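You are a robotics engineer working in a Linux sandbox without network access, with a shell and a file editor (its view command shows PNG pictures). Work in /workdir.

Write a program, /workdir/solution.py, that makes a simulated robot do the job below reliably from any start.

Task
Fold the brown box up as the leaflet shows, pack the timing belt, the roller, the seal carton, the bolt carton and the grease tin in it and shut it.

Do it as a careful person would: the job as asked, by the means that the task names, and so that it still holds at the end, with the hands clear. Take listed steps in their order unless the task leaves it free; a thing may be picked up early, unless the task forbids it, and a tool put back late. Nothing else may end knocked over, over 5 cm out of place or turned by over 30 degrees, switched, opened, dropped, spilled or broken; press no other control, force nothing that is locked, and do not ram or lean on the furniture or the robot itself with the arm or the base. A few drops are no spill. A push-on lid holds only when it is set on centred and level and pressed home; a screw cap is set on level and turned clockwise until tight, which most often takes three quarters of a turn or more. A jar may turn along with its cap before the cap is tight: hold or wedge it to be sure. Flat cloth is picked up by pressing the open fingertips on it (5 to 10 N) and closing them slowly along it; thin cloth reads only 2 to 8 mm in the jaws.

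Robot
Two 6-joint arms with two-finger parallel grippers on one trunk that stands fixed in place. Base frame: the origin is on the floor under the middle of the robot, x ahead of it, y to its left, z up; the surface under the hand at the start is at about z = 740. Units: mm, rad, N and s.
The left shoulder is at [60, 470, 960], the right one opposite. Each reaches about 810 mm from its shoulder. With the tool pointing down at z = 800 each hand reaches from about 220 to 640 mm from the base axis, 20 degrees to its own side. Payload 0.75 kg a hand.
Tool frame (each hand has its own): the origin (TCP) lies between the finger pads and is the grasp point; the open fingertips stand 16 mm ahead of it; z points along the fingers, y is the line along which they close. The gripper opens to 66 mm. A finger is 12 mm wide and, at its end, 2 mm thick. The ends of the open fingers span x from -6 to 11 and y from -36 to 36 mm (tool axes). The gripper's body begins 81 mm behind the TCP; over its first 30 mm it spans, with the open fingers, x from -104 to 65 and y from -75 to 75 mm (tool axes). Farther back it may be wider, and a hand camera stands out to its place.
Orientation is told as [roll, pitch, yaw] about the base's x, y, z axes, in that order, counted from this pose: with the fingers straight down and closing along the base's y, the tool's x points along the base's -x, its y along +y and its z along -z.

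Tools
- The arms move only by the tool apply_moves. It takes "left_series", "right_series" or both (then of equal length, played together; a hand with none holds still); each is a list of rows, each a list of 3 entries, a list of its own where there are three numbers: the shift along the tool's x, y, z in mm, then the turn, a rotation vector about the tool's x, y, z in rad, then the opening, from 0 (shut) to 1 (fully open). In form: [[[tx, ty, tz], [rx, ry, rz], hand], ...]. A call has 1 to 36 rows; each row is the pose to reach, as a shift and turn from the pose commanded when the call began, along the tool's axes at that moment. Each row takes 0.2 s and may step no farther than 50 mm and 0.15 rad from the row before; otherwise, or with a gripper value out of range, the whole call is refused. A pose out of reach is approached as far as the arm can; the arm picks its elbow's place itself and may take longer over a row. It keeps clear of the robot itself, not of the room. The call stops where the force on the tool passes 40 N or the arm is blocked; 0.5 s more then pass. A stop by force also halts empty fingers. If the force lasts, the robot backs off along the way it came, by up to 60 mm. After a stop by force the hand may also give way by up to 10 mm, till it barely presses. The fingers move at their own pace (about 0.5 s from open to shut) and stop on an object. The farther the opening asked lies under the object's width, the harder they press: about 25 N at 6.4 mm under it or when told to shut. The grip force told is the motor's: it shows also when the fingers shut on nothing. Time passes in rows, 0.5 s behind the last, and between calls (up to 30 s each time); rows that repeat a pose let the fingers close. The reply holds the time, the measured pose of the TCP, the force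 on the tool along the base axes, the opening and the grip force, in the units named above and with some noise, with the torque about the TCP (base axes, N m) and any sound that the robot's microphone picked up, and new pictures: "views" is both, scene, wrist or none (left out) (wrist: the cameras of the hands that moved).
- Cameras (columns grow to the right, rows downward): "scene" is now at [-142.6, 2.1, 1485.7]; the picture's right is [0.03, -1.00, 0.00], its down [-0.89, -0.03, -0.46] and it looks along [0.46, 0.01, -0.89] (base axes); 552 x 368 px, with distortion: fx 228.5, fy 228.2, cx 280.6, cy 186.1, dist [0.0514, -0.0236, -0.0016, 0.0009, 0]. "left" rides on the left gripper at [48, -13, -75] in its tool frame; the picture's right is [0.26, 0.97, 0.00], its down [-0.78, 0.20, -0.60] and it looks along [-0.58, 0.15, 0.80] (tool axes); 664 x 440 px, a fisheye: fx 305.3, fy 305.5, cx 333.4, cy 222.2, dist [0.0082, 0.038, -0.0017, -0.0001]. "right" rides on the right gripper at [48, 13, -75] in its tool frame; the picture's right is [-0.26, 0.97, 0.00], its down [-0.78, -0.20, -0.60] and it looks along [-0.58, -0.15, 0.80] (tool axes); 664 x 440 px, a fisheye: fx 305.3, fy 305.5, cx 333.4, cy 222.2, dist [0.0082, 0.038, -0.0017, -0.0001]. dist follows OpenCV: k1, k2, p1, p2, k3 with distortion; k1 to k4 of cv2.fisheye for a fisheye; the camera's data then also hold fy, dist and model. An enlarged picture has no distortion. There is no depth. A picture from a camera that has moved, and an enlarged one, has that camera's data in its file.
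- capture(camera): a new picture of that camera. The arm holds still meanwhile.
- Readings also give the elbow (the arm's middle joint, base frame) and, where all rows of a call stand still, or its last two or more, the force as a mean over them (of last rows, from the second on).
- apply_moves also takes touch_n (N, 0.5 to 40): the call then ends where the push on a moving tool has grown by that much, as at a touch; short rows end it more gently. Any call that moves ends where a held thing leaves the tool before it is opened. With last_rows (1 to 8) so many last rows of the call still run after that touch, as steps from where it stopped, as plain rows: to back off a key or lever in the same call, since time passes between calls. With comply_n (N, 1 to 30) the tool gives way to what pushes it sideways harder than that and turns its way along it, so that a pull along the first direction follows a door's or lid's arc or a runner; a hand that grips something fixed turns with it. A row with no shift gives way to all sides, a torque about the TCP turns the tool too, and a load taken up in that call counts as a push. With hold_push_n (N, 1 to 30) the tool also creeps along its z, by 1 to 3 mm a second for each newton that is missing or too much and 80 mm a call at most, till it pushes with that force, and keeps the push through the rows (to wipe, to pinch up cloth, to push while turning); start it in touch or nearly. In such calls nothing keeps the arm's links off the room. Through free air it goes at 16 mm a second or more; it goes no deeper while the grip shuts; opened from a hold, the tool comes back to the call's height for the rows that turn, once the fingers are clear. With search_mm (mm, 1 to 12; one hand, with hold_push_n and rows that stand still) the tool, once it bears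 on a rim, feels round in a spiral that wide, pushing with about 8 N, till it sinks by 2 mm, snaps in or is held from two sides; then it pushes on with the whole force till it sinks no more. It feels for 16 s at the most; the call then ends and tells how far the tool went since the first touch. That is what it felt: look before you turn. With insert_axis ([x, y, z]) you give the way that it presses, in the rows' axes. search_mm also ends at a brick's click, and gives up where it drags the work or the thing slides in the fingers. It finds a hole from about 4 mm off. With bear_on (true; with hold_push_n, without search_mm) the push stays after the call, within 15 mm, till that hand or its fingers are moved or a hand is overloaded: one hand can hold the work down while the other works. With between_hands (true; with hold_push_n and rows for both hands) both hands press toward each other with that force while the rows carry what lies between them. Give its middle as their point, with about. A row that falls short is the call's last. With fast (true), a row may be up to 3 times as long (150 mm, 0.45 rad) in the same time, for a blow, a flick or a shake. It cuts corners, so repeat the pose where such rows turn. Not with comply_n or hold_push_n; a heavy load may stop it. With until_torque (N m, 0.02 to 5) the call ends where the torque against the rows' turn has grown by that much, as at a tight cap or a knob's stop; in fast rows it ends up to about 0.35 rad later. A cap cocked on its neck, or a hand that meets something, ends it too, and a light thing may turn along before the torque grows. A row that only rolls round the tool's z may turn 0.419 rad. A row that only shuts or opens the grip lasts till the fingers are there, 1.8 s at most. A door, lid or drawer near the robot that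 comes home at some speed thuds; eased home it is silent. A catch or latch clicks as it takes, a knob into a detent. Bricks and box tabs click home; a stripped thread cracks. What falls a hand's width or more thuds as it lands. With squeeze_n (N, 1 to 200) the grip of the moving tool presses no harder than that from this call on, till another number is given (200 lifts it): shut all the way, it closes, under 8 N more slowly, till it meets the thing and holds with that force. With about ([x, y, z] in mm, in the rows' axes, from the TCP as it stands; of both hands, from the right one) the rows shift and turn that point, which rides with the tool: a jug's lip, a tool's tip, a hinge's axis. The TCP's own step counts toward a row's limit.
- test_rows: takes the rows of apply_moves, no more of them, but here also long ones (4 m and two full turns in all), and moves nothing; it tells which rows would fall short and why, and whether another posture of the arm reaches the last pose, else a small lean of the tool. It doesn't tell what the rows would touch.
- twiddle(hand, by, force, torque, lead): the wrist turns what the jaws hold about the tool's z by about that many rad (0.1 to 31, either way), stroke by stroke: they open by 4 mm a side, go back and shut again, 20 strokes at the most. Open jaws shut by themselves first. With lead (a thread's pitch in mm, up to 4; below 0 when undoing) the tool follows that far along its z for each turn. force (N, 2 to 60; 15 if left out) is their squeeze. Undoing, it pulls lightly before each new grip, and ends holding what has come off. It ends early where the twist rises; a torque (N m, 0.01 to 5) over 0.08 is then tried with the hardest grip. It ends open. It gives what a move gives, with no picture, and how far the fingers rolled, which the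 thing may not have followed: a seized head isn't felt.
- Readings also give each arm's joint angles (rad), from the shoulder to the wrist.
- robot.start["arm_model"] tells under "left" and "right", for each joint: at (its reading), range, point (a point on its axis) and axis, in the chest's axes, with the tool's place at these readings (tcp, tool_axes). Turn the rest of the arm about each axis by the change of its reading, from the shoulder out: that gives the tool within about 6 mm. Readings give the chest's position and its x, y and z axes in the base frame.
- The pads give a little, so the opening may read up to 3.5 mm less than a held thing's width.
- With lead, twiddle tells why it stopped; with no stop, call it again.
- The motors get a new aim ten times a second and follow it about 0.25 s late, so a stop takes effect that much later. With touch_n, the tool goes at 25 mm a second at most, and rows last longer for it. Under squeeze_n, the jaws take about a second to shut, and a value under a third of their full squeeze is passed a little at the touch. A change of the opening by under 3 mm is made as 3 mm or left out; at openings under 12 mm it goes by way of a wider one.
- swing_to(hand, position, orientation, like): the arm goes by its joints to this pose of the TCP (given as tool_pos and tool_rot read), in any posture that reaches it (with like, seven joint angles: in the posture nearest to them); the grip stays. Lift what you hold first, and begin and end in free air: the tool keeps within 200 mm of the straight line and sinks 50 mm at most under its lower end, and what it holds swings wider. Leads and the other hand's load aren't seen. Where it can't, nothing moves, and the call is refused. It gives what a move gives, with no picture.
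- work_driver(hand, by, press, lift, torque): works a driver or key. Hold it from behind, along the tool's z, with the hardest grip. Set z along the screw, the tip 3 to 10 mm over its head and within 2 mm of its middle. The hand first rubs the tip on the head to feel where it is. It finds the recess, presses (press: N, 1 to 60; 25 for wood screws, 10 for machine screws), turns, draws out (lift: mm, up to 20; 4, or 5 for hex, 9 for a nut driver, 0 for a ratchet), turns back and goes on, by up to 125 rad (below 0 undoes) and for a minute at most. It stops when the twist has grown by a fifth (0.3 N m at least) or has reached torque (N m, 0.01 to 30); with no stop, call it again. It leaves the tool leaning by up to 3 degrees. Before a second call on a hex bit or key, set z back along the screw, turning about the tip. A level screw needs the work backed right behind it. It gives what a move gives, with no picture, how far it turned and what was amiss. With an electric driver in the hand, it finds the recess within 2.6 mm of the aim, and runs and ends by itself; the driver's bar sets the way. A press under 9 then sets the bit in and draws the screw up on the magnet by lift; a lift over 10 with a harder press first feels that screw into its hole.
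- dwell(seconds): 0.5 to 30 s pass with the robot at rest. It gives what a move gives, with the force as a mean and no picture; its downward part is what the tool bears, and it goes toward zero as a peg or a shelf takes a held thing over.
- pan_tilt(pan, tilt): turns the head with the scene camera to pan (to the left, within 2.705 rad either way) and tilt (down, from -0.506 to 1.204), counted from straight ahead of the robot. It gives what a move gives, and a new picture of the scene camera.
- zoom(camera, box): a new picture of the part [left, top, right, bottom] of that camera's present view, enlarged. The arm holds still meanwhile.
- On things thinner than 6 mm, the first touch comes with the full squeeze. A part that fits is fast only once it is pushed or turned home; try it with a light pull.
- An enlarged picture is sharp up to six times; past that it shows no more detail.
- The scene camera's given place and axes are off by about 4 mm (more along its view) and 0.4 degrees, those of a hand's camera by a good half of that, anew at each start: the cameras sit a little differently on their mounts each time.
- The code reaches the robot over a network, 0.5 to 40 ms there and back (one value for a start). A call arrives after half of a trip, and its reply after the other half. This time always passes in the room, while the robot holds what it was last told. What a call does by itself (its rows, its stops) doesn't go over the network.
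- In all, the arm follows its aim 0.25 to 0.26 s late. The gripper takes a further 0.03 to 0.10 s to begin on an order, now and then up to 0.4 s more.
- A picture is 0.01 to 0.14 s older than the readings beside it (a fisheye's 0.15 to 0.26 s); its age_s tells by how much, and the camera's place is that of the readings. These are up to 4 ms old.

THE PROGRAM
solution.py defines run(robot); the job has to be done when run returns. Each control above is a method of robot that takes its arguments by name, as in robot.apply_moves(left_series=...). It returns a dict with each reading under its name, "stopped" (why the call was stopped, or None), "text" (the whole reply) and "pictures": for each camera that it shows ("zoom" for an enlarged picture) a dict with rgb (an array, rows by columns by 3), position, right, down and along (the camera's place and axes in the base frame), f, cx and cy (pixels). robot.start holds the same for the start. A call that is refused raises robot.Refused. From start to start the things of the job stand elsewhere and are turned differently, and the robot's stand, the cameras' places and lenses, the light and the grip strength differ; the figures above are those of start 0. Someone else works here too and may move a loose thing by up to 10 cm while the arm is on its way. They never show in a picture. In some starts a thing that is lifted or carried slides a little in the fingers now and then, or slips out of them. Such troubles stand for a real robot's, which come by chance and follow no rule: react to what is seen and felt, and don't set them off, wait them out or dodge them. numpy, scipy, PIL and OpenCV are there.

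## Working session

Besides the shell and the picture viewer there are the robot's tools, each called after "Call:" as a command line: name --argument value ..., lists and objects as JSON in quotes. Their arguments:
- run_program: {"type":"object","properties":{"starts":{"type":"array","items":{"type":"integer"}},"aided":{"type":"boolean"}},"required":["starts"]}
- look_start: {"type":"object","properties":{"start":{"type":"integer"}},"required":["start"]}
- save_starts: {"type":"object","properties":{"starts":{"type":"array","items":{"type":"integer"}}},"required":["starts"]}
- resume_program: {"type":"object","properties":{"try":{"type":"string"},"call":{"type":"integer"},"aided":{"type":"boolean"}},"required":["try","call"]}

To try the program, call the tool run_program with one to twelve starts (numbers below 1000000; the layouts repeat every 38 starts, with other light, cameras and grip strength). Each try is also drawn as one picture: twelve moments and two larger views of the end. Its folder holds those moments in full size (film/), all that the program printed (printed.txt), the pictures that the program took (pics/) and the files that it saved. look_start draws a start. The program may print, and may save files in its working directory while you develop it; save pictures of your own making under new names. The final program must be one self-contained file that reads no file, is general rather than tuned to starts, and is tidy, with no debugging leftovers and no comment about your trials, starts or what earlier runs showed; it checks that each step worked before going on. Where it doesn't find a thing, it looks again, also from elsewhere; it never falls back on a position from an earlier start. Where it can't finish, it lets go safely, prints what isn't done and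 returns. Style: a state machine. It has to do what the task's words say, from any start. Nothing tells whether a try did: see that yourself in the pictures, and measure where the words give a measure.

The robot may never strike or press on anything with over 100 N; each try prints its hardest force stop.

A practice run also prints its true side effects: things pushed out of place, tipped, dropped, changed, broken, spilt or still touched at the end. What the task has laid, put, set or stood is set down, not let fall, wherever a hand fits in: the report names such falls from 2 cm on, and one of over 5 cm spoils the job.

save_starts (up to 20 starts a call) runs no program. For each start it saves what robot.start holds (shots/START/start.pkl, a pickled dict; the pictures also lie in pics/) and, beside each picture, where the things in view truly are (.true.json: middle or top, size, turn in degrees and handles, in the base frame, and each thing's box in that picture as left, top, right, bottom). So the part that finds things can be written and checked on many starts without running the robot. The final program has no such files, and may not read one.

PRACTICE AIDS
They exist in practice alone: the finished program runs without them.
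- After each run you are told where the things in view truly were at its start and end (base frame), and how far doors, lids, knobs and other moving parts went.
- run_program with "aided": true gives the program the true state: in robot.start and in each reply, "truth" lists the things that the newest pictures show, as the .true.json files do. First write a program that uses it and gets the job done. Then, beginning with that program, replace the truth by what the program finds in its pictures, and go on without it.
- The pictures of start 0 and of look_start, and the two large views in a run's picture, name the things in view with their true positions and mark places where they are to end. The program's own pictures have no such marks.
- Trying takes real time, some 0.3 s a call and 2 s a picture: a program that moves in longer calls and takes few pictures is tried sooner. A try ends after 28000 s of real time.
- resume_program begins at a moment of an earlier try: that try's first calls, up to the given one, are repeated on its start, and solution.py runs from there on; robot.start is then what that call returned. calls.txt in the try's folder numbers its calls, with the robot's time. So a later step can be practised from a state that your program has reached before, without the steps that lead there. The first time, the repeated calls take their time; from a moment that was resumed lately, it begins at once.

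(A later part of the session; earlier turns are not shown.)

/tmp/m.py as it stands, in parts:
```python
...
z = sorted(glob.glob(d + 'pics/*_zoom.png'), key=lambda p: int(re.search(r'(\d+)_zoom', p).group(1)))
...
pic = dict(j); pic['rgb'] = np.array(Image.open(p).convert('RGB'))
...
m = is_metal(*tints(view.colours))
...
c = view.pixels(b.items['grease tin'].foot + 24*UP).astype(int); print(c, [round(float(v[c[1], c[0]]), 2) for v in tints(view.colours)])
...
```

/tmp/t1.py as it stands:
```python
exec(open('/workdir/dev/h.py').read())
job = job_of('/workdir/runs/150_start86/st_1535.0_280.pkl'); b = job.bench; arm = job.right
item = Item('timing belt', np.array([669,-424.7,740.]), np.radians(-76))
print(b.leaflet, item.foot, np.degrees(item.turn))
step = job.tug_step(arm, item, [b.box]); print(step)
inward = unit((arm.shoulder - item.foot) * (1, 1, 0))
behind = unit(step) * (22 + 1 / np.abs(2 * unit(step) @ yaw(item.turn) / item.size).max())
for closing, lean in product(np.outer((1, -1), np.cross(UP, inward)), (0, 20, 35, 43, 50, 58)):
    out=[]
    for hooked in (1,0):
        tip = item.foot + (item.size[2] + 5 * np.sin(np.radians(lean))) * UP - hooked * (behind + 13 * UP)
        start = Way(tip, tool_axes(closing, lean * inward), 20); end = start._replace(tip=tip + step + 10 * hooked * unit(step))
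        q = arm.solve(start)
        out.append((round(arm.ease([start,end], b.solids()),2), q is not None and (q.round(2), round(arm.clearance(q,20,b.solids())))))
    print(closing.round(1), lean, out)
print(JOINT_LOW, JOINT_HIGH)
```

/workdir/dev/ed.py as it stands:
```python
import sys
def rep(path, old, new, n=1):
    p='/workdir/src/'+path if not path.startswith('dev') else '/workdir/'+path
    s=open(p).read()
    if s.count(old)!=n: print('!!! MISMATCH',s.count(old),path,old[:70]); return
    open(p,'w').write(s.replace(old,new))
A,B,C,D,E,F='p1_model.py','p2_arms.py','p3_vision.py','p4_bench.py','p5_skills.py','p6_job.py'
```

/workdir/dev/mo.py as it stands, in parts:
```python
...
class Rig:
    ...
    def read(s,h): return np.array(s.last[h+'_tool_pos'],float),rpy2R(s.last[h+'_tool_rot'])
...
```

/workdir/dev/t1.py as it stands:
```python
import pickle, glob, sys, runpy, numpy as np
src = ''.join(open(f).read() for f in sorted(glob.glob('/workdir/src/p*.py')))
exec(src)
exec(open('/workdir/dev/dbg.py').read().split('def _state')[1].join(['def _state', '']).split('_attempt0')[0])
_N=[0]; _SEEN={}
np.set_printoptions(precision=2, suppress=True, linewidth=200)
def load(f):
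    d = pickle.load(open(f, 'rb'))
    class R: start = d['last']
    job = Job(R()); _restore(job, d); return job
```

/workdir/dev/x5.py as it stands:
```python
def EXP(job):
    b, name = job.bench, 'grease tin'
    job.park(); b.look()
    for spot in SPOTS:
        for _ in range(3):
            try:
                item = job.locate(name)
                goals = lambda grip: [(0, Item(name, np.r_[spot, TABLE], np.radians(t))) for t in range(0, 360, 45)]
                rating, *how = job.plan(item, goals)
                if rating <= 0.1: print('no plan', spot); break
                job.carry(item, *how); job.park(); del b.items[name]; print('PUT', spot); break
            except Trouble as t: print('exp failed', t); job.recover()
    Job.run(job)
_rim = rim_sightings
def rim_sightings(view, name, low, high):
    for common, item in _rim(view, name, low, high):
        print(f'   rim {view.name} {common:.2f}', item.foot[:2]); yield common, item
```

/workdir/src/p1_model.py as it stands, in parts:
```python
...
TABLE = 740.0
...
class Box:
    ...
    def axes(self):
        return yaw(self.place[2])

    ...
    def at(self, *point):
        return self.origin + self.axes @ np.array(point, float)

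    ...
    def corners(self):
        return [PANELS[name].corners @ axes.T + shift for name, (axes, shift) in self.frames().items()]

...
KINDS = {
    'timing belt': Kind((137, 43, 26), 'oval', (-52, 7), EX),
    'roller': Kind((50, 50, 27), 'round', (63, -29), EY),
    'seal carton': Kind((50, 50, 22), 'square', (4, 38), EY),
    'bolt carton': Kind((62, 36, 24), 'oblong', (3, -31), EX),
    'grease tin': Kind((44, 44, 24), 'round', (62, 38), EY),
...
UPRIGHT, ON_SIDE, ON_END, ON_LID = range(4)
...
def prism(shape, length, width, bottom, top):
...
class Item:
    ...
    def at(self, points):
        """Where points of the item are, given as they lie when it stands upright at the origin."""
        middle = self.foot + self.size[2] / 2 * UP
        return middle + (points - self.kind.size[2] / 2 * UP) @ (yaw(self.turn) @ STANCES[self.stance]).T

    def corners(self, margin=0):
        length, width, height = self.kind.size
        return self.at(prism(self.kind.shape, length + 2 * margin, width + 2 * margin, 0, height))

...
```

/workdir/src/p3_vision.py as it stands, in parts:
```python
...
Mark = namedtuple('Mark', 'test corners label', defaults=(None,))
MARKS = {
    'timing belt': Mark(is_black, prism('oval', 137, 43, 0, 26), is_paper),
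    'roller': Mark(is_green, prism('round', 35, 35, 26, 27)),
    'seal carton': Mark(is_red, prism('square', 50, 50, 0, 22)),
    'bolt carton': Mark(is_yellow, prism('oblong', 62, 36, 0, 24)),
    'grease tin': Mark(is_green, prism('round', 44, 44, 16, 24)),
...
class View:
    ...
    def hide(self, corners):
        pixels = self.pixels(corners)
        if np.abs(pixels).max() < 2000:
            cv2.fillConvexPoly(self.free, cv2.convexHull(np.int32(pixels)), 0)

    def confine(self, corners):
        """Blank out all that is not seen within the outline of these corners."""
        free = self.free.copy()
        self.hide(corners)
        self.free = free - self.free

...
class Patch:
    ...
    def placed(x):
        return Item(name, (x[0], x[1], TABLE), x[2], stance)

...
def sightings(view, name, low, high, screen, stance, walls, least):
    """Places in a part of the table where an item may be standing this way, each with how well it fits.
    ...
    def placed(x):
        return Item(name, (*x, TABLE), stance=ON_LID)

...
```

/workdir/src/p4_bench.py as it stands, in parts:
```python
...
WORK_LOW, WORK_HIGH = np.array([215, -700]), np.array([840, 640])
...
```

View /workdir/dev/look165.png

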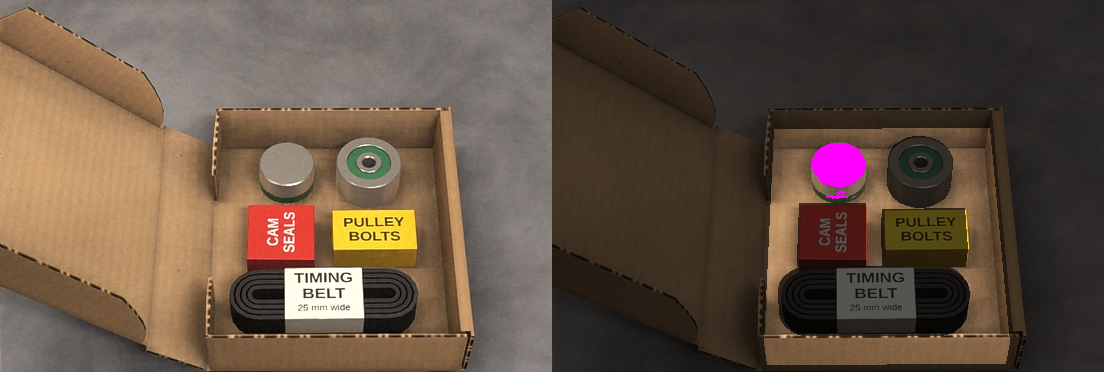

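```bash
cd /workdir && grep -n "BARE_MARKS\|is_metal\|rim_sightings\|ON_LID\|in_front\|confine" src/*.py && cat /tmp/m.py && cat dev/build.sh
```

```text
src/p1_model.py:253:UPRIGHT, ON_SIDE, ON_END, ON_LID = range(4)
src/p3_vision.py:29:def is_metal(light, warm, red):
src/p3_vision.py:61:BARE_MARKS = {'grease tin': Mark(is_metal, prism('round', 43, 43, 0, 16))}
src/p3_vision.py:126:    def confine(self, corners):
src/p3_vision.py:216:    def cover(self, bodies, in_front=()):
src/p3_vision.py:218:        for value, corners in [*product([1], bodies), *product([0], in_front)]:
src/p3_vision.py:223:    def score(self, bodies, in_front=()):
src/p3_vision.py:224:        return self.votes[self.cover(bodies, in_front) > 0].sum()
src/p3_vision.py:226:    def agreement(self, bodies, in_front=()):
src/p3_vision.py:228:        cover = self.cover(bodies, in_front)
src/p3_vision.py:357:    mark, shadow = {UPRIGHT: MARKS, ON_LID: BARE_MARKS}.get(stance, TIPPED_MARKS)[name], view.flatten(screen)
src/p3_vision.py:377:def rim_sightings(view, name, low, high):
src/p3_vision.py:379:    lid, body = MARKS[name], BARE_MARKS[name]
src/p3_vision.py:383:        return Item(name, (*x, TABLE), stance=ON_LID)
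src/p4_bench.py:96:            if keen and not seen and name in BARE_MARKS:
src/p4_bench.py:97:                seen = list(rim_sightings(view, name, low, high))
src/p4_bench.py:98:                view.confine(self.box.origin + prism('oblong', 194, 170, 0, 30) @ self.box.axes.T)
src/p4_bench.py:99:                seen += sightings(view, name, low, high, sheet, ON_LID, walls, 0.4)
exec(open('/workdir/dev/t1.py').read())
import json, re
from PIL import Image
d='/workdir/runs/165_start164/'
job = load(sorted(glob.glob(d+'st_*.pkl'))[-1]); b = job.bench
z = sorted(glob.glob(d + 'pics/*_zoom.png'), key=lambda p: int(re.search(r'(\d+)_zoom', p).group(1)))
p = z[-6]; j = json.load(open(p[:-4]+'.json')); print(p, list(j))
pic = dict(j); pic['rgb'] = np.array(Image.open(p).convert('RGB'))
view = b.view(pic)
for n in b.items:
    if n != 'grease tin': view.hide(b.items[n].corners())
view.confine(b.box.origin + prism('oblong', 194, 170, 0, 30) @ b.box.axes.T)
m = is_metal(*tints(view.colours))
o = pic['rgb'].copy(); o[m & (view.free > .99)] = (255, 0, 255); o[view.free < .99] //= 3
c = view.pixels(b.items['grease tin'].foot + 24*UP).astype(int); print(c, [round(float(v[c[1], c[0]]), 2) for v in tints(view.colours)])
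Image.fromarray(np.hstack([pic['rgb'], o])).save('/workdir/dev/look165.png')
cd /workdir; for f in src/p*.py; do python3 -c "import sys; print(open(sys.argv[1]).read().rstrip()+'\n\n')" $f; done | python3 -c "import sys; print(sys.stdin.read().rstrip())" > solution.py
if [ "$1" != final ]; then cat dev/dbg.py >> solution.py; [ -n "$1" ] && echo "$1" >> solution.py; fi
python3 -c "import runpy; runpy.run_path('solution.py')"
```

```bash
cd /workdir && cat src/p3_vision.py
```

```text
# ------------------------------------------------------------------------------------------- pictures

# Where the open fingers stand in the right hand's picture, in rad from its middle; the left one is mirrored.
OWN_FINGERS = ([(-0.35, -0.22), (-0.25, -0.11), (-0.36, 0.8), (-1.2, 0.8), (-1.2, 0.09), (-0.79, 0.08)],
               [(0.26, -0.38), (1.2, -0.35), (1.2, 0.8), (0.73, 0.8), (0.26, -0.22)])

Edges = namedtuple('Edges', 'panels flat normals pixels')


def tints(colours):
    """Lightness, and red over blue and red over green as shares of it. The table reads 1, 0, 0."""
    red, green, blue = np.moveaxis(colours, -1, 0)
    light = (red + green + blue) / 3 + 0.01
    return light, (red - blue) / light, (red - green) / light


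def is_card(light, warm, red):
    return (light > 0.4) & (warm > 0.22) & (warm < 0.95) & (red > 0.15 * warm) & (red < 0.7 * warm)


def is_table(light, warm, red):
    return (light > 0.55) & (light < 1.5) & (abs(warm) < 0.13) & (abs(red) < 0.1)


def is_paper(light, warm, red):
    return (light > 1.35) & (abs(warm) < 0.25) & (abs(red) < 0.12)


def is_metal(light, warm, red):
    return (light > 0.4) & (warm < 0.22)


def is_black(light, warm, red):
    return (light < 0.5) & (abs(warm) * light < 0.08)


def is_green(light, warm, red):
    return (light > 0.3) & (red < -0.10) & (red < warm - 0.02)


def is_red(light, warm, red):
    return (light > 0.3) & (red > 0.5) & (red > 0.75 * warm)


def is_yellow(light, warm, red):
    in_glare = (warm > 0.18) & (red < -0.025)
    return (light > 0.5) & (warm - 2 * red > 0.27) & (red > -0.15) & ((warm > 0.33) | in_glare)


# The part of an item that is told by its colour, and the colour of a band round it.
Mark = namedtuple('Mark', 'test corners label', defaults=(None,))
MARKS = {
    'timing belt': Mark(is_black, prism('oval', 137, 43, 0, 26), is_paper),
    'roller': Mark(is_green, prism('round', 35, 35, 26, 27)),
    'seal carton': Mark(is_red, prism('square', 50, 50, 0, 22)),
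    'bolt carton': Mark(is_yellow, prism('oblong', 62, 36, 0, 24)),
    'grease tin': Mark(is_green, prism('round', 44, 44, 16, 24)),
}
TIPPED_MARKS = {**MARKS, 'timing belt': Mark(is_paper, prism('oblong', 56, 1, 0, 26) + 21 * EY)}
# An item that lies on its lid is told by its bare body in the box, and by the lid's rim elsewhere.
BARE_MARKS = {'grease tin': Mark(is_metal, prism('round', 43, 43, 0, 16))}


class View:
    """A picture with its camera, in colours relative to the table's at the points `ground`. `arm` carries the camera."""

    def __init__(self, picture, errors, ground, arms, arm):
        self.arm, self.name, self.nearest = arm, arm.name if arm else 'scene', 0
        self.focal = np.array([picture['f'], picture.get('fy', picture['f'])])
        self.centre, self.lens = np.array([picture['cx'], picture['cy']]), picture.get('dist', np.zeros(5))
        u, _, v = np.linalg.svd(np.column_stack([picture['right'], picture['down'], picture['along']]))
        self.given = np.array(picture['position'], float), u @ v
        if arm:
            self.joints = arm.joints() - arm.offsets
            place, axes = arm.forward(self.joints)[:2]
            self.given = (self.given[0] - place) @ axes, axes.T @ self.given[1]
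        self.correct(errors)
        self.free = self.unhidden(picture['rgb'].shape[:2], [other for other in arms if other is not arm])
        self.colours = cv2.GaussianBlur(picture['rgb'].astype(np.float32), (0, 0), 0.6)
        self.colours /= self.table_colour(ground)

    def correct(self, errors):
        """Place the camera. The errors are its shift and turn, and for a hand's camera the joints' zero errors."""
        self.place, self.axes = self.given[0] + errors[:3], rotation(errors[3:6]) @ self.given[1]
        if self.arm:
            place, axes = self.arm.forward(self.joints + errors[6:])[:2]
            self.place, self.axes = place + axes @ self.place, axes @ self.axes

    def pixels(self, points):
        seen, k = (points - self.place) @ self.axes, self.lens
        if self.arm:
            radius = np.hypot(seen[..., :1], seen[..., 1:2]) + 1e-9
            angle = np.arctan2(radius, seen[..., 2:])
            flat = seen[..., :2] / radius * angle * np.polyval([*k[::-1], 1], angle ** 2)
        else:
            flat = seen[..., :2] / np.maximum(seen[..., 2:], 1)
            flat = flat * np.polyval([k[4], k[1], k[0], 1], np.minimum((flat ** 2).sum(-1, keepdims=True), 3))
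        return flat * self.focal + self.centre

    def flatten(self, points):
        """Where the rays through these points meet the table."""
        rays = points - self.place
        return self.place[:2] + rays[..., :2] * (TABLE - self.place[2]) / np.minimum(rays[..., 2:], -10)

    def unhidden(self, shape, arms):
        free = np.ones(shape, np.float32)
        if self.arm:
            free[:] = 0
            cv2.circle(free, tuple(self.centre.astype(int).tolist()), int(1.05 * self.focal[0]), 1, -1)
            for finger in OWN_FINGERS:
                cv2.fillPoly(free, [np.int32(finger * self.focal * (self.arm.sign, 1) + self.centre)], 0)
        ring = heading(np.arange(0, 360, 36)).T
        for *centre, radius in np.vstack([arm.spheres() for arm in arms]):
            ray = unit(centre - self.place)
            if ray @ self.axes[:, 2] > 0.3:
                across = unit(np.cross(ray, self.axes[:, 0]))
                limb = centre + (radius + 5) * ring @ [across, np.cross(ray, across)]
                cv2.fillConvexPoly(free, np.int32(self.pixels(limb)), 0)
        return free

    def hide(self, corners):
        pixels = self.pixels(corners)
        if np.abs(pixels).max() < 2000:
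            cv2.fillConvexPoly(self.free, cv2.convexHull(np.int32(pixels)), 0)

    def confine(self, corners):
        """Blank out all that is not seen within the outline of these corners."""
        free = self.free.copy()
        self.hide(corners)
        self.free = free - self.free

    def sample(self, pixels):
        """The colours at these pixels, and whether nothing of the robot covers them."""
        colours, free = (cv2.remap(layer, pixels.astype(np.float32), None, cv2.INTER_LINEAR)
                         for layer in (self.colours, self.free))
        return colours, free > 0.99

    def shows(self, ground):
        """Whether points on the table are in front of the robot's platform and not seen too flatly."""
        edge = self.flatten(np.array([PLATFORM_EDGE + 8, 0, PLATFORM_TOP]))[0]
        reach = np.linalg.norm(ground[..., :2] - self.place[:2], axis=-1)
        return (ground[..., 0] > max(edge, self.nearest)) & (reach < 2.2 * (self.place[2] - TABLE))

    def table_colour(self, ground):
        colours, free = self.sample(self.pixels(ground))
        colours = colours[free & self.shows(ground) & (colours.sum(-1) > 150)]
        if len(colours) < 50:
            raise Trouble(f'the {self.name} camera sees too little of the table')
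        warm = tints(colours)[1]
        return np.percentile(colours[warm < np.percentile(warm, 10) + 0.07], 45, axis=0)

    # ---- the box's outline

    def rim(self, box):
        """Points on the box's silhouette: their panels, their flat coordinates, their shadows, the way out."""
        rows, polygons = [], []
        for index, (panel, corners) in enumerate(zip(PANELS.values(), box.corners())):
            ring = hull(self.flatten(corners))
            polygons.append(self.flatten(corners[ring]))
            for a, b, out in zip(ring, np.roll(ring, -1), outward(polygons[-1])):
                length = np.linalg.norm(corners[b] - corners[a])
                share = np.arange(3, length - 2.5, 4)[:, None] / length
                rows.append(np.hstack([share * 0 + index, panel.corners[a] + share * (panel.corners[b] - panel.corners[a]),
                                       self.flatten(corners[a] + share * (corners[b] - corners[a])), share * 0 + out]))
        rows = np.vstack(rows)
        for polygon, step in product(polygons, (1, 5)):
            rows = rows[outside(polygon, rows[:, 4:6] + step * rows[:, 6:]) > 0]
        rows = rows[self.shows(rows[:, 4:6])]
        return rows[:, 0].astype(int), rows[:, 1:4], rows[:, 4:6], rows[:, 6:]

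    def edges(self, box, reach):
        """Where the card ends in the picture, within `reach` pixels of where it is expected to."""
        panels, flat, shadows, out = self.rim(box)
        if not len(panels):
            return Edges(panels, flat, shadows, shadows)
        here, along, beyond = (self.pixels(np.c_[shadows + step, np.full(len(out), TABLE)])
                               for step in (0, out[:, ::-1] * (1, -1), out))
        normals = (along - here)[:, ::-1] * (1, -1) / np.linalg.norm(along - here, axis=1)[:, None]
        normals *= np.sign((normals * (beyond - here)).sum(1))[:, None]
        steps, each = np.arange(-reach - 3, reach + 3.1, 0.5), np.arange(len(here))
        colours, free = self.sample(here[:, None] + normals[:, None] * steps[:, None])
        fall = -gaussian_filter1d(colours[..., 0] - colours[..., 2], 1.5, axis=1, order=1)
        peak = 6 + np.argmax((fall * np.roll(free, 6, 1) * np.roll(free, -6, 1))[:, 6:-6], axis=1)
        before, top, after = (fall[each, peak + k] for k in (-1, 0, 1))
        shift = (before - after) / (2 * (before - 2 * top + after) - 1e-9)
        light, warm, _ = tints(colours[each, peak + 6])
        good = (free[each, peak - 6] & free[each, peak + 6] & is_card(*tints(colours[each, peak - 6]))
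                & (warm < 0.2) & (light > 0.45) & (abs(shift) < 1))
        found = here + normals * (steps[peak] + shift / 2)[:, None]
        return Edges(panels[good], flat[good], normals[good], found[good])


def misfit(box, views, edges):
    """How many pixels the model's edges lie from the ones that were found."""
    axes, shifts = (np.array(part) for part in zip(*box.frames().values()))
    return np.concatenate([
        ((view.pixels(np.einsum('nij,nj->ni', axes[e.panels], e.flat) + shifts[e.panels]) - e.pixels) * e.normals).sum(1)
        for view, e in zip(views, edges)])


class Patch:
    """A piece of the table as one view shows it: +1 where a colour is, -1 where it is not, 0 where hidden."""

    def __init__(self, view, low, high, step, test):
        self.view, self.step, self.ground = view, step, grid(low, high, step)
        colours, free = view.sample(view.pixels(self.ground))
        tint = tints(colours)
        self.marked = test(*tint)
        self.known = free & view.shows(self.ground) & (self.marked | (tint[0] > 0.4))
        self.marked &= self.known
        self.votes = self.vote()

    def vote(self):
        return cv2.GaussianBlur(np.float32(2 * self.marked - 1) * self.known, (0, 0), 1.2) * self.step ** 2

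    def cover(self, bodies, in_front=()):
        cover = np.zeros(self.known.shape, np.uint8)
        for value, corners in [*product([1], bodies), *product([0], in_front)]:
            cells = (self.view.flatten(corners) - self.ground[0, 0, :2])[:, ::-1] / self.step
            cv2.fillConvexPoly(cover, cv2.convexHull(np.int32(cells * 16)), value, shift=4)
        return cover

    def score(self, bodies, in_front=()):
        return self.votes[self.cover(bodies, in_front) > 0].sum()

    def agreement(self, bodies, in_front=()):
        """The share of the bodies' outline and of the colour near it that is common to both, and the share in view."""
        cover = self.cover(bodies, in_front)
        near = cv2.dilate(cover, np.ones((1 + 2 * round(12 / self.step),) * 2, np.uint8)) > 0
        seen = (cover > 0) & self.known
        return (seen & self.marked).sum() / max(1, (seen | near & self.marked).sum()), seen.sum() / max(1, cover.sum())

    def blobs(self, smallest):
        """Masks of the coloured regions of at least this area, with their print and holes filled."""
        closed = cv2.morphologyEx(np.uint8(self.marked), cv2.MORPH_CLOSE, np.ones((1 + 2 * round(3 / self.step),) * 2))
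        for contour in cv2.findContours(closed, cv2.RETR_EXTERNAL, cv2.CHAIN_APPROX_SIMPLE)[0]:
            if cv2.contourArea(cv2.convexHull(contour)) * self.step ** 2 > smallest:
                yield cv2.fillConvexPoly(np.zeros_like(closed), cv2.convexHull(contour), 1) > 0


def box_patch(view, box, margin, step):
    shadows = view.flatten(np.vstack(box.corners()))
    return Patch(view, np.maximum(shadows.min(0) - margin, (150, -700)), np.minimum(shadows.max(0) + margin, 900),
                 step, is_card)


def search_box(view, box):
    """The place where the box, bent as it is, best fits the card in a wide view."""
    patch, best = box_patch(view, box, 320, 4), []
    for turn in np.radians(np.arange(-48, 49, 4)):
        turned = box.changed((0, 0, turn - box.place[2]))
        cover = patch.cover(turned.corners())
        shape = 1.5 * np.float32(cover) - 0.5 * cv2.dilate(cover, np.ones((9, 9)))
        anchor = np.int32((box.place[:2] - patch.ground[0, 0, :2]) / 4)
        scores = cv2.filter2D(patch.votes, -1, shape, anchor=tuple(anchor[::-1].tolist()), borderType=cv2.BORDER_CONSTANT)
        cell = np.unravel_index(scores.argmax(), scores.shape)
        best.append((scores.max(), turned.changed(np.r_[(cell - anchor) * 4, 0])))
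    return max(best, key=lambda entry: entry[0])[1]


def fit_box(views, box, loose=(), bent=()):
    """The box as the views show it, and how well. The `bent` creases may be a little off, the `loose` ones far."""
    patches, expected = [box_patch(view, box, 70, 2) for view in views], box.angles

    def score(trial):
        corners = trial.corners()
        return (sum(patch.score(corners) for patch in patches)
                - 0.05 * sum((trial.angles[name] - expected[name]) ** 2 for name in loose))

    for chain, steps in (FRONT, (10, 18, 15)), (BACK, (10, 10)):
        if set(chain) <= set(loose):
            shapes = product(*(range(0, 91, step) for step in steps))
            box = max((box.changed(angles=zip(chain, shape)) for shape in shapes), key=score)
    for _ in range(2):
        for name in loose:
            angles = np.arange(-48 if 'ear' in name else 0, 113, 4)
            box = max((box.changed(angles={name: angle}) for angle in angles), key=score)
        box = box.changed(climb(lambda by: score(box.changed(by)), ZERO, (4, 4, 0.02)))
    names = [name for name in PANELS if name in loose or name in bent]
    spread = np.r_[5, 5, 0.02, [8 if name in loose else 1.5 for name in names]]

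    def varied(x):
        return box.changed(x[:3], {name: box.angles[name] + by for name, by in zip(names, x[3:])})

    change = np.zeros(len(spread))
    for reach in (8, 5, 3):
        edges = [view.edges(varied(change), reach) for view in views]
        change = estimate(lambda x: misfit(varied(x), views, edges), spread, reach / 4, change)
    box = varied(change)
    return box, patches[0].agreement(box.corners())[0]


def fit_cameras(views, box):
    """The errors of all cameras and joints that make these views of the flat blank agree, and the blank's place."""
    hand = [3] * 3 + [0.004] * 3 + [0.01, 0.01, 0.01, 0.03, 0.03, 0.1]
    spread = np.r_[15, 15, 0.02, [4] * 3, [0.007] * 3, hand, hand]

    def apply(x):
        errors = {'scene': x[3:9], 'left': x[9:21], 'right': x[21:]}
        for view in views:
            view.correct(errors[view.name])
        return box.changed(x[:3]), errors

    change = np.zeros(len(spread))
    for reach in (40, 28, 18, 11, 7, 4, 3):
        edges = [view.edges(apply(change)[0], reach if view.arm else min(reach, 8)) for view in views]
        change = estimate(lambda x: misfit(apply(x)[0], views, edges), spread, reach / 3, change)
    box, errors = apply(change)
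    for name in errors:
        good = sum((abs(misfit(box, [view], [e])) < 1.5).sum() for view, e in zip(views, edges) if view.name == name)
        if good < (100 if name == 'scene' else 400):
            raise Trouble(f'the {name} camera\'s pictures of the blank do not fit together')
    return box, errors


def item_patch(view, low, high, step, mark, walls):
    """Where an item's colour is, or may be behind `walls`; a band's colour counts only between two parts of that."""
    patch = Patch(view, low, high, step, mark.test)

    def bridged(reach):
        far_off = cv2.distanceTransform(np.uint8(~patch.marked), cv2.DIST_L2, 5) > reach / step
        return cv2.distanceTransform(np.uint8(~far_off), cv2.DIST_L2, 5) > reach / step

    if mark.label:
        patch.marked |= bridged(3) | bridged(55) & Patch(view, low, high, step, mark.label).marked
    patch.known &= patch.marked | (patch.cover(walls) == 0)
    return patch


def fit_item(patch, name, stance, mark, middle):
    """The item, standing this way, that best fits the colour round `middle`; the shares in common and in view."""
    view, turning = patch.view, stance == ON_SIDE or KINDS[name].shape != 'round'
    facing = np.arctan2(*(view.place[:2] - middle)[::-1]) * turning

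    def placed(x):
        return Item(name, (x[0], x[1], TABLE), x[2], stance)

    def coloured(x):
        return placed(x).at(mark.corners)

    def score(x):
        return patch.score([coloured(x)])

    starts = [np.r_[2 * middle - view.flatten(coloured((*middle, turn))).mean(0), turn]
              for turn in facing + np.radians(np.arange(0, 180 if turning else 1, 6))]
    x = climb(score, max(starts, key=score), (2, 2, 0.04 * turning))
    return placed(x), *patch.agreement([coloured(x)])


def sightings(view, name, low, high, screen, stance, walls, least):
    """Places in a part of the table where an item may be standing this way, each with how well it fits.

    Pictures on the `screen` don't count. The `walls` may hide the item, but the `least` share of it must show.
    """
    if stance == ON_END and KINDS[name].shape != 'oblong':
        return
    mark, shadow = {UPRIGHT: MARKS, ON_LID: BARE_MARKS}.get(stance, TIPPED_MARKS)[name], view.flatten(screen)
    wide = item_patch(view, np.subtract(low, 60), np.add(high, 60), 2, mark, ())
    area, reach = np.sort(np.ptp(mark.corners, axis=0))[1:].prod(), 0.9 * KINDS[name].size[0] + 15
    for blob in wide.blobs(0.25 * area):
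        middle = wide.ground[blob].mean(0)[:2]
        if blob.sum() * 4 > 4 * area or outside(shadow[hull(shadow)], middle) < 0:
            continue
        patch = item_patch(view, middle - reach, middle + reach, 1, mark, walls)
        shape = max(patch.blobs(0), key=np.sum, default=None)
        if shape is None or (shape & patch.marked).sum() < 0.55 * (shape & patch.known).sum():
            continue
        patch.marked, patch.known = shape, patch.known | shape
        patch.votes = patch.vote()
        item, common, in_view = fit_item(patch, name, stance, mark, middle)
        top = grid(item.foot - 15, item.foot + 15, 2) + item.size[2] * UP
        labelled = not mark.label or mark.label(*tints(view.sample(view.pixels(top))[0])).mean() > 0.3
        if common > 0.72 and in_view > least and labelled and np.all((item.foot[:2] > low) & (item.foot[:2] < high)):
            yield common, item


def rim_sightings(view, name, low, high):
    """Places where an item may be lying on its lid, which then shows as a sickle of colour under its bare body."""
    lid, body = MARKS[name], BARE_MARKS[name]
    wide = Patch(view, np.subtract(low, 30), np.add(high, 30), 2, lid.test)

    def placed(x):
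        return Item(name, (*x, TABLE), stance=ON_LID)

    def sickle(x):
        return [placed(x).at(lid.corners)], [placed(x).at(body.corners)]

    def score(x):
        return patch.score(*sickle(x))

    for blob in wide.blobs(100):
        middle = wide.ground[blob].mean(0)[:2]
        patch = Patch(view, middle - 60, middle + 60, 1, lid.test)
        starts = middle + np.outer(range(0, 24, 2), unit(middle - view.place[:2]))
        x = climb(score, max(starts, key=score), (2, 2))
        common, in_view = patch.agreement(*sickle(x))
        if common > 0.45 and in_view > 0.5 and np.all((x > low) & (x < high)):
            yield common, placed(x)


def find_leaflet(view):
    """The leaflet's foot line: its x and the y of its middle."""
    patch = Patch(view, (400, -450), (800, 450), 2, is_paper)
    patch.marked = cv2.morphologyEx(np.uint8(patch.marked), cv2.MORPH_OPEN, np.ones((3, 3))) > 0
    blob = max(patch.blobs(20000), key=np.sum, default=None)
    if blob is None:
        raise Trouble('the leaflet is not in view')
    points = patch.ground[blob]
    foot = np.percentile(points[:, 0], 1) - 2
    ends = points[abs(points[:, 0] - foot - 20) < 4, 1]
    return np.array([foot, (ends.min() + ends.max()) / 2])
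```

```bash
cd /workdir && cat src/p4_bench.py && sed -n 225,330p src/p1_model.py
```

```text
# ------------------------------------------------------------------------------------------- the bench

WORK_LOW, WORK_HIGH = np.array([215, -700]), np.array([840, 640])
ANYWHERE = WORK_LOW[1], WORK_HIGH[1]
TABLE_TOP = block((0, -1500, 600), (1500, 1500, TABLE))


class Bench:
    """What is known about the table and the things on it, and the ways of looking at them."""

    def __init__(self, body):
        self.body = body
        self.errors = {'scene': np.zeros(6), 'left': np.zeros(12), 'right': np.zeros(12)}
        self.overview = self.box = self.leaflet = self.floor_plan = None
        self.edge, self.ends = PLATFORM_EDGE, ANYWHERE     # the table's front edge; where its bare part ends in y
        self.ground = grid((230, -480), (800, 560), 6)     # points that show the table's colour
        self.furniture = [*OWN_BODY, block((520, -1500, 600), (1500, 1500, 1100))]
        self.items, self.bent, self.doubted, self.agreement = {}, set(), ZERO, 0

    def solids(self, box=False):
        """The furniture and the items, and on request the table and the box."""
        solids = self.furniture + [item.solid() for item in self.items.values()]
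        return Solids(solids + ([TABLE_TOP, *self.box.solids()] if box else []))

    # ---- pictures

    def view(self, picture, arm=None):
        return View(picture, self.errors[arm.name if arm else 'scene'], self.ground, self.body.arms, arm)

    def zoom(self, points):
        """An enlarged view of these points from the head."""
        pixels, size = self.overview.pixels(np.array(points, float)), self.overview.free.shape[::-1]
        frame = np.r_[np.maximum(pixels.min(0) - 4, 0), np.minimum(pixels.max(0) + 4, size)]
        return self.view(self.body.robot.zoom(camera='scene', box=frame.astype(int).tolist())['pictures']['zoom'])

    def zoom_table(self, low, high):
        return self.zoom(list(product((low[0], high[0]), (low[1], high[1]), (TABLE, TABLE + 30))))

    def zoom_box(self):
        corners = np.vstack(self.box.corners())
        return self.zoom([*corners, *(self.box.at(x, y, 0) for x in (-200, 200) for y in (-260, 430))])

    def wrist(self, arm):
        arm.wait(0.4, views='wrist')
        return self.view(self.body.last['pictures'][arm.name], arm)

    # ---- the room

    def survey(self):
        """Find the leaflet, the blank, the items and the free parts of the table."""
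        self.overview = self.view(self.body.robot.pan_tilt(pan=0.0, tilt=0.95)['pictures']['scene'])
        view = self.zoom_table((180, -450), (760, 450))
        self.box, agreement = fit_box([view], search_box(view, Box(400, -80, 0)))
        if agreement < 0.9:
            raise Trouble('the blank is not in view')
        self.leaflet, self.ends = find_leaflet(view), ANYWHERE
        self.find_items()
        self.map_table()

    def map_table(self):
        """Find the table's front edge, its bare parts and the furniture round it."""
        plan = Patch(self.overview, (200, -800), (900, 800), 4, is_table)
        things = plan.cover(self.box.corners() + [item.corners() for item in self.items.values()])
        plan.marked |= cv2.dilate(things, np.ones((7, 7))) > 0
        self.floor_plan, (foot, middle) = plan, self.leaflet
        x, y = plan.ground[:, 0, 0], plan.ground[0, :, 1]
        off_table = plan.marked[:, (y > -350) & (y < 450)].mean(1) < 0.85
        self.edge = x[off_table & (x > 236) & (x < 280)].max(initial=PLATFORM_EDGE) + 10
        bare = plan.marked[(x > max(foot - 330, 280)) & (x < foot + 120)].mean(0)
        right = y[(y < -400) & (bare < 0.5)].max(initial=-800)
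        left = y[(y > middle + 350) & (bare < 0.85)].min(initial=800)
        self.ends, self.ground = (right, left), grid((230, right + 20), (800, left), 6)
        self.furniture = [
            *OWN_BODY,
            block((0, -215, 0), (60, 215, 310), pitch(np.radians(26)), np.array([foot, middle, TABLE])),
            block((foot + 40, middle - 215, TABLE), (foot + 300, middle + 215, TABLE + 80)),
            block((foot + 260, -1500, 0), (1500, 1500, 2000)),
            block((0, -1500, 0), (1500, min(right - 90, -620), 970)),
            block((250, left, 0), (1500, 1500, TABLE + 35)),
            block((foot - 120, left + 100, 0), (1500, 1500, TABLE + 320))]

    def spot(self, view, names=KINDS, low=WORK_LOW, high=WORK_HIGH, keen=False):
        """Note the items that a view shows; returns their names. A keen look also finds half-hidden and fallen ones."""
        sheet = np.r_[self.leaflet, TABLE] + [(x, y, z) for x, z in ((0, 0), (135, 280)) for y in (-205, 205)]
        walls = [corners for corners in self.box.corners() if corners[:, 2].max() > TABLE + 10]
        guesses, found = [(UPRIGHT, [], 0.6, 0)], []     # stance, what may hide it, least share in view, handicap
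        view.nearest = self.edge - 10
        low, high = ((x, np.clip(y, *self.ends)) for x, y in (low, high))
        if keen:
            guesses += [(UPRIGHT, walls, 0.4, 0.08), (ON_SIDE, walls, 0.7, 0.15), (ON_END, walls, 0.7, 0.16)]
            for name in self.items.keys() - set(names):
                view.hide(self.items[name].corners())
        for name in names:
            seen = [(fit - handicap, item) for *guess, handicap in guesses
                    for fit, item in sightings(view, name, low, high, sheet, *guess)]
            if keen and not seen and name in BARE_MARKS:
                seen = list(rim_sightings(view, name, low, high))
                view.confine(self.box.origin + prism('oblong', 194, 170, 0, 30) @ self.box.axes.T)
                seen += sightings(view, name, low, high, sheet, ON_LID, walls, 0.4)
            if seen:
                item = self.items[name] = max(seen, key=lambda entry: entry[0])[1]
                item.foot += self.in_box(item) * CARD * (view.place - item.foot) / (view.place[2] - TABLE)
                found.append(name)
        return found

    def find_items(self, names=KINDS, keen=False):
        """Look over the table from the head, part by part, until these items are found; returns the missing ones."""
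        missing = list(names)
        parts = [(WORK_LOW, (WORK_HIGH[0], -150)), ((WORK_LOW[0], 100), WORK_HIGH), ((200, -300), (700, 300))]
        if len(missing) == 1 and missing[0] in self.items:
            foot = self.items[missing[0]].foot[:2]
            parts.insert(0, (foot - 150, foot + 150))
        for low, high in parts:
            if missing:
                found = self.spot(self.zoom_table(low, high), missing, keen=keen)
                missing = [name for name in missing if name not in found]
        return missing

    def on_table(self, item):
        """Whether there is table all round an item."""
        plan = self.floor_plan
        cells = np.int32((item.outline(18) - plan.ground[0, 0, :2]) / plan.step)
        return bool(np.all((cells >= 0) & (cells < plan.marked.shape)) and plan.marked[tuple(cells.T)].all())

    def wall_gap(self, item):
        """How far an item keeps from the walls, inside the box."""
        flat = self.box.local(item.corners())[:, :2]
        return min((flat - (-100, -83.5)).min(), ((100, 90) - flat).min())

    def in_box(self, item):
        return self.wall_gap(item) > -6

    def contents(self):
        return [item for item in self.items.values() if self.in_box(item)]

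    # ---- the box

    def emptied(self, view):
        """The view with what lies in the box blanked out."""
        for item in self.contents():
            view.hide(item.corners(3))
        return view

    def look(self, *loose, arm=None):
        """Measure the box's place and creases from the head, and from a hand too if one is given."""
        views = [self.emptied(self.zoom_box())] + ([self.emptied(self.wrist(arm))] if arm else [])
        box, agreement = fit_box(views, self.box, loose, self.bent)
        if agreement < 0.9:
            views[0] = self.emptied(self.zoom_table((180, -500), (760, 500)))
            box, agreement = max((box, agreement), fit_box(views, search_box(views[0], self.box), loose, self.bent),
                                 fit_box(views, self.box, {*loose, *self.bent}), key=lambda fit: fit[1])
        if agreement < 0.8:
            raise Trouble('the box does not look as expected')
        self.move_box(box)
        self.agreement = agreement
        self.bent.update(loose)
        return views[0]

    def move_box(self, box):
        """Note where the box is now; what lies in it goes along."""
        for item in self.contents():
            item.foot, item.turn = box.at(*self.box.local(item.foot)), item.turn + box.place[2] - self.box.place[2]
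        self.box = box

    def expect(self, **angles):
        self.box = self.box.changed(angles={name.replace('_', ' '): angle for name, angle in angles.items()})



    def frames(self):
        """For each panel the turn and shift that take its flat coordinates to the base frame."""
        frames = {None: (self.axes, self.origin)}
        for name, panel in PANELS.items():
            axes, shift = frames[panel.parent]
            bend = rotation(panel.axis * np.radians(self.angles[name]))
            frames[name] = axes @ bend, shift + axes @ (panel.hinge - bend @ panel.hinge)
        del frames[None]
        return frames

    def corners(self):
        return [PANELS[name].corners @ axes.T + shift for name, (axes, shift) in self.frames().items()]

    def solids(self):
        return [block(PANELS[name].corners.min(0), PANELS[name].corners.max(0), *frame)
                for name, frame in self.frames().items()]


# size: length, width, height; slot: its place in the box; closing: the box axis along which it is held there
Kind = namedtuple('Kind', 'size shape slot closing')
KINDS = {
    'timing belt': Kind((137, 43, 26), 'oval', (-52, 7), EX),
    'roller': Kind((50, 50, 27), 'round', (63, -29), EY),
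    'seal carton': Kind((50, 50, 22), 'square', (4, 38), EY),
    'bolt carton': Kind((62, 36, 24), 'oblong', (3, -31), EX),
    'grease tin': Kind((44, 44, 24), 'round', (62, 38), EY),
}
UPRIGHT, ON_SIDE, ON_END, ON_LID = range(4)
STANCES = np.eye(3), roll(np.pi / 2), roll(np.pi / 2) @ yaw(np.pi / 2), roll(np.pi)


def prism(shape, length, width, bottom, top):
    if shape in ('square', 'oblong'):
        flat = np.array([(1, 1), (-1, 1), (-1, -1), (1, -1)]) * (length / 2, width / 2)
    else:
        flat = heading(np.arange(7.5, 360, 15)).T * width / 2
        flat[:, 0] += np.sign(flat[:, 0]) * (length - width) / 2
    return np.array([(x, y, z) for z in (bottom, top) for x, y in flat])


class Item:
    """A part to be packed: the middle of its underside, the yaw of its length, and how it stands."""

    def __init__(self, name, foot, turn=0.0, stance=UPRIGHT):
        self.name, self.kind = name, KINDS[name]
        self.foot, self.turn, self.stance = np.array(foot, float), turn, stance
        self.size = np.abs(STANCES[stance] @ self.kind.size)

    @property
    def tipped(self):
        return self.stance in (ON_SIDE, ON_END)

    def moved(self, step):
        return Item(self.name, self.foot + step, self.turn, self.stance)

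    def at(self, points):
        """Where points of the item are, given as they lie when it stands upright at the origin."""
        middle = self.foot + self.size[2] / 2 * UP
        return middle + (points - self.kind.size[2] / 2 * UP) @ (yaw(self.turn) @ STANCES[self.stance]).T

    def corners(self, margin=0):
        length, width, height = self.kind.size
        return self.at(prism(self.kind.shape, length + 2 * margin, width + 2 * margin, 0, height))

    def outline(self, margin=0):
        flat = np.unique(self.corners(margin)[:, :2].round(2), axis=0)
        return flat[hull(flat)]

    def solid(self):
        length, width, height = self.size
        return block((-length / 2, -width / 2, 0), (length / 2, width / 2, height), yaw(self.turn), self.foot)

    def spheres(self):
        length, width, height = self.size
        return np.array([np.r_[self.foot + yaw(self.turn) @ (x, y, height / 2), 15]
                         for x in np.linspace(12 - length / 2, length / 2 - 12, 2 + int(length / 60))
                         for y in (12 - width / 2, width / 2 - 12)])
```

```bash
cd /workdir && grep -n "spot(\|find_items(" src/*.py && python3 - <<'E'
exec(open('/workdir/dev/ed.py').read())
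rep(C, """# An item that lies on its lid is told by its bare body in the box, and by the lid's rim elsewhere.
BARE_MARKS = {'grease tin': Mark(is_metal, prism('round', 43, 43, 0, 16))}""", """# An item that lies on its lid is told by its bare bottom in the box, and by the lid's rim elsewhere.
BARE_MARKS = {'grease tin': Mark(is_metal, prism('round', 42, 42, 0, 1))}""")
rep(C, """    lid, body = MARKS[name], BARE_MARKS[name]
""", """    lid, width = MARKS[name], KINDS[name].size[1] - 1
    body = prism('round', width, width, 0, lid.corners[:, 2].min())
""")
rep(C, "[placed(x).at(body.corners)]", "[placed(x).at(body)]")
E
sh dev/build.sh; cat > /tmp/m2.py <<'E'
exec(open('/tmp/m.py').read())
walls = [c for c in b.box.corners() if c[:, 2].max() > TABLE + 10]
sheet = np.r_[b.leaflet, TABLE] + [(x, y, z) for x, z in ((0, 0), (135, 280)) for y in (-205, 205)]
print('known', b.items['grease tin'].foot)
for p in z[-8:]:
    j = json.load(open(p[:-4]+'.json')); pic = dict(j); pic['rgb'] = np.array(Image.open(p).convert('RGB'))
    view = b.view(pic)
    for n in b.items:
        if n != 'grease tin': view.hide(b.items[n].corners())
    print(p[-14:], 'rim', [(round(f,2), i.foot.round(1)) for f, i in rim_sightings(view, 'grease tin', WORK_LOW, WORK_HIGH)], end=' ')
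    view.confine(b.box.origin + prism('oblong', 194, 170, 0, 30) @ b.box.axes.T)
    print('metal', [(round(f,2), i.foot.round(1)) for f, i in sightings(view, 'grease tin', WORK_LOW, WORK_HIGH, sheet, ON_LID, walls, 0.4)])
E
python3 /tmp/m2.py; tail -30 runs/165_start164/printed.txt
```

```text
src/p4_bench.py:57:        self.find_items()
src/p4_bench.py:82:    def spot(self, view, names=KINDS, low=WORK_LOW, high=WORK_HIGH, keen=False):
src/p4_bench.py:106:    def find_items(self, names=KINDS, keen=False):
src/p4_bench.py:115:                found = self.spot(self.zoom_table(low, high), missing, keen=keen)
src/p5_skills.py:580:    def free_spot(self, item, boxes):
src/p5_skills.py:597:                spots += [spot for spot in turned if self.free_spot(spot, boxes)]
src/p5_skills.py:604:        found = bench.spot(bench.wrist(arm), [item.name], item.foot[:2] - 110, item.foot[:2] + 110, keen=True)
src/p5_skills.py:666:            return (200 * bench.on_table(there) + 60 * self.free_spot(there, boxes) + 2 * min(room(step), 30)
src/p5_skills.py:720:        if not bench.find_items([name], keen=True):
src/p5_skills.py:727:                found = bench.spot(bench.wrist(arm), [name], keen=True)
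src/p6_job.py:95:            bench.spot(bench.look())
/workdir/runs/165_start164/pics/1085_zoom.png ['position', 'right', 'down', 'along', 'f', 'cx', 'cy', 'age_s']
[286 162] [1.2, 0.1, 0.03]
known [448.23  16.31 743.  ]
/1056_zoom.png rim [] metal []
/1084_zoom.png rim [] metal [(np.float64(0.84), array([449.5,  17. , 740. ]))]
/1085_zoom.png rim [(np.float64(0.53), array([451. ,  16.6, 740. ]))] metal [(np.float64(0.78), array([447.4,  16.2, 740. ]))]
/1087_zoom.png rim [] metal [(np.float64(0.83), array([449.1,  16.6, 740. ]))]
/1095_zoom.png rim [] metal [(np.float64(0.81), array([449.8,  15.4, 740. ]))]
/1102_zoom.png rim [] metal [(np.float64(0.95), array([446.1,  14.7, 740. ]))]
/1115_zoom.png rim [] metal [(np.float64(0.78), array([455. ,  47.5, 740. ]))]
/1140_zoom.png rim [] metal []
  spot lK grease tin MISSING ([557.0, 299.0, 752.0], 180)
Failed to pack the grease tin: the grease tin is not where it was.
== pack the grease tin @call 985 t=1904
  look2[986] s q=0.99 at [382.8 -18.5   0.7] err [4.  1.3 0.1]
  spot sK grease tin MISSING ([557.0, 299.0, 752.0], 180)
  spot sK grease tin MISSING ([557.0, 299.0, 752.0], 180)
  spot sK grease tin MISSING ([557.0, 299.0, 752.0], 180)
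  spot sK grease tin MISSING ([557.0, 299.0, 752.0], 180)
  spot lK grease tin MISSING ([557.0, 299.0, 752.0], 180)
   rim left 0.79 [561.7 299.6]
  spot lK grease tin STANCE3/180 [561.7 299.6 740. ] [ 4.7  0.6 13. ]
  plan[998] ('grease tin', np.float64(0.81), 'left', (180, 30), array([444.3,  20.2, 743. ]))
  spot lK grease tin MISSING ([557.0, 299.0, 752.0], 180)
  look3[1017] s q=0.99 at [382.8 -18.7   0.6] err [ 3.8  1.1 -0. ]
   rim scene 0.53 [451.   16.6]
  spot sK grease tin STANCE3/180 [448.2  16.3 743. ] [ 3.2  0.3 12. ]
== shut the box @call 1019 t=1978
  look4[1020] s q=0.99 at [382.9 -18.6   0.7] err [3.9 1.2 0.1] bw=36/35 l=7/7
  anchor[1021] right err [-6.3 -5.5  6.2] -> [-2.1 -0.9  4.9] other [-1.1  0.4  3. ] -> [-1.2  0.4  2.9] F [ 2. -0. -0.] -> [ 2.  0. -0.] w 65.9 dt 1.1 _anchor:2376 travel:541 approach:1232
  spread[1027] w=14.4 fw=89 wt=93 iw=86 bw=35 fs=89 ffe=90 fbe=88 ns=90 nfe=90
  look5[1028] s q=0.99 at [384.4 -20.    0.5] err [4.  1.2 0.1]
  spread[1034] w=14.8 fw=89 wt=92 iw=87 bw=35 fs=89 ffe=90 ns=89 nfe=90 nbe=89
  look6[1035] s q=0.99 at [378.5 -19.9  -0.4] err [ 3.9  1.5 -0.1]
  swing_lid[1047] w=0.0 bw=90 l=67 flap=52 fs=90 fbe=90 fwg=87 ns=90 nbe=90 nw=89
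  look7[1048] s q=0.99 at [378.6 -20.   -0.4] err [4.  1.2 0. ] l=67/67
  tuck_flap[1068] w=47.6 fw=89 wt=92 iw=87 bw=87 l=93 flap=87 ffe=90 fbe=89 nbe=89
  look8[1072] s q=0.98 at [378.4 -22.   -0.2] err [3.8 0.8 0.5] l=93/93 flap=62/87
The box is folded, packed and shut.
final 
                                                                                                                                                                                                                                                                                                                                                                                                                                                                                                                                                                                                                                                                                                                                                                                                                                                                                                                                                                                                                                                                                                                                                                                                                                                                                                                                                                                                                                                                                                                                                                                                                                                                                                                                                                                                                                                                                                                                                                                                                                                                                                                                                                                                       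                                                                                                                                                                                                                                                                                                                                                                                             
```

```bash
cd /workdir && sh dev/build.sh final && awk 'length>124' solution.py | wc -l && wc -l solution.py && cp solution.py dev/final_166.py && rm -rf src_bak_166 && cp -r src src_bak_166
```

```text
0
2251 solution.py
```

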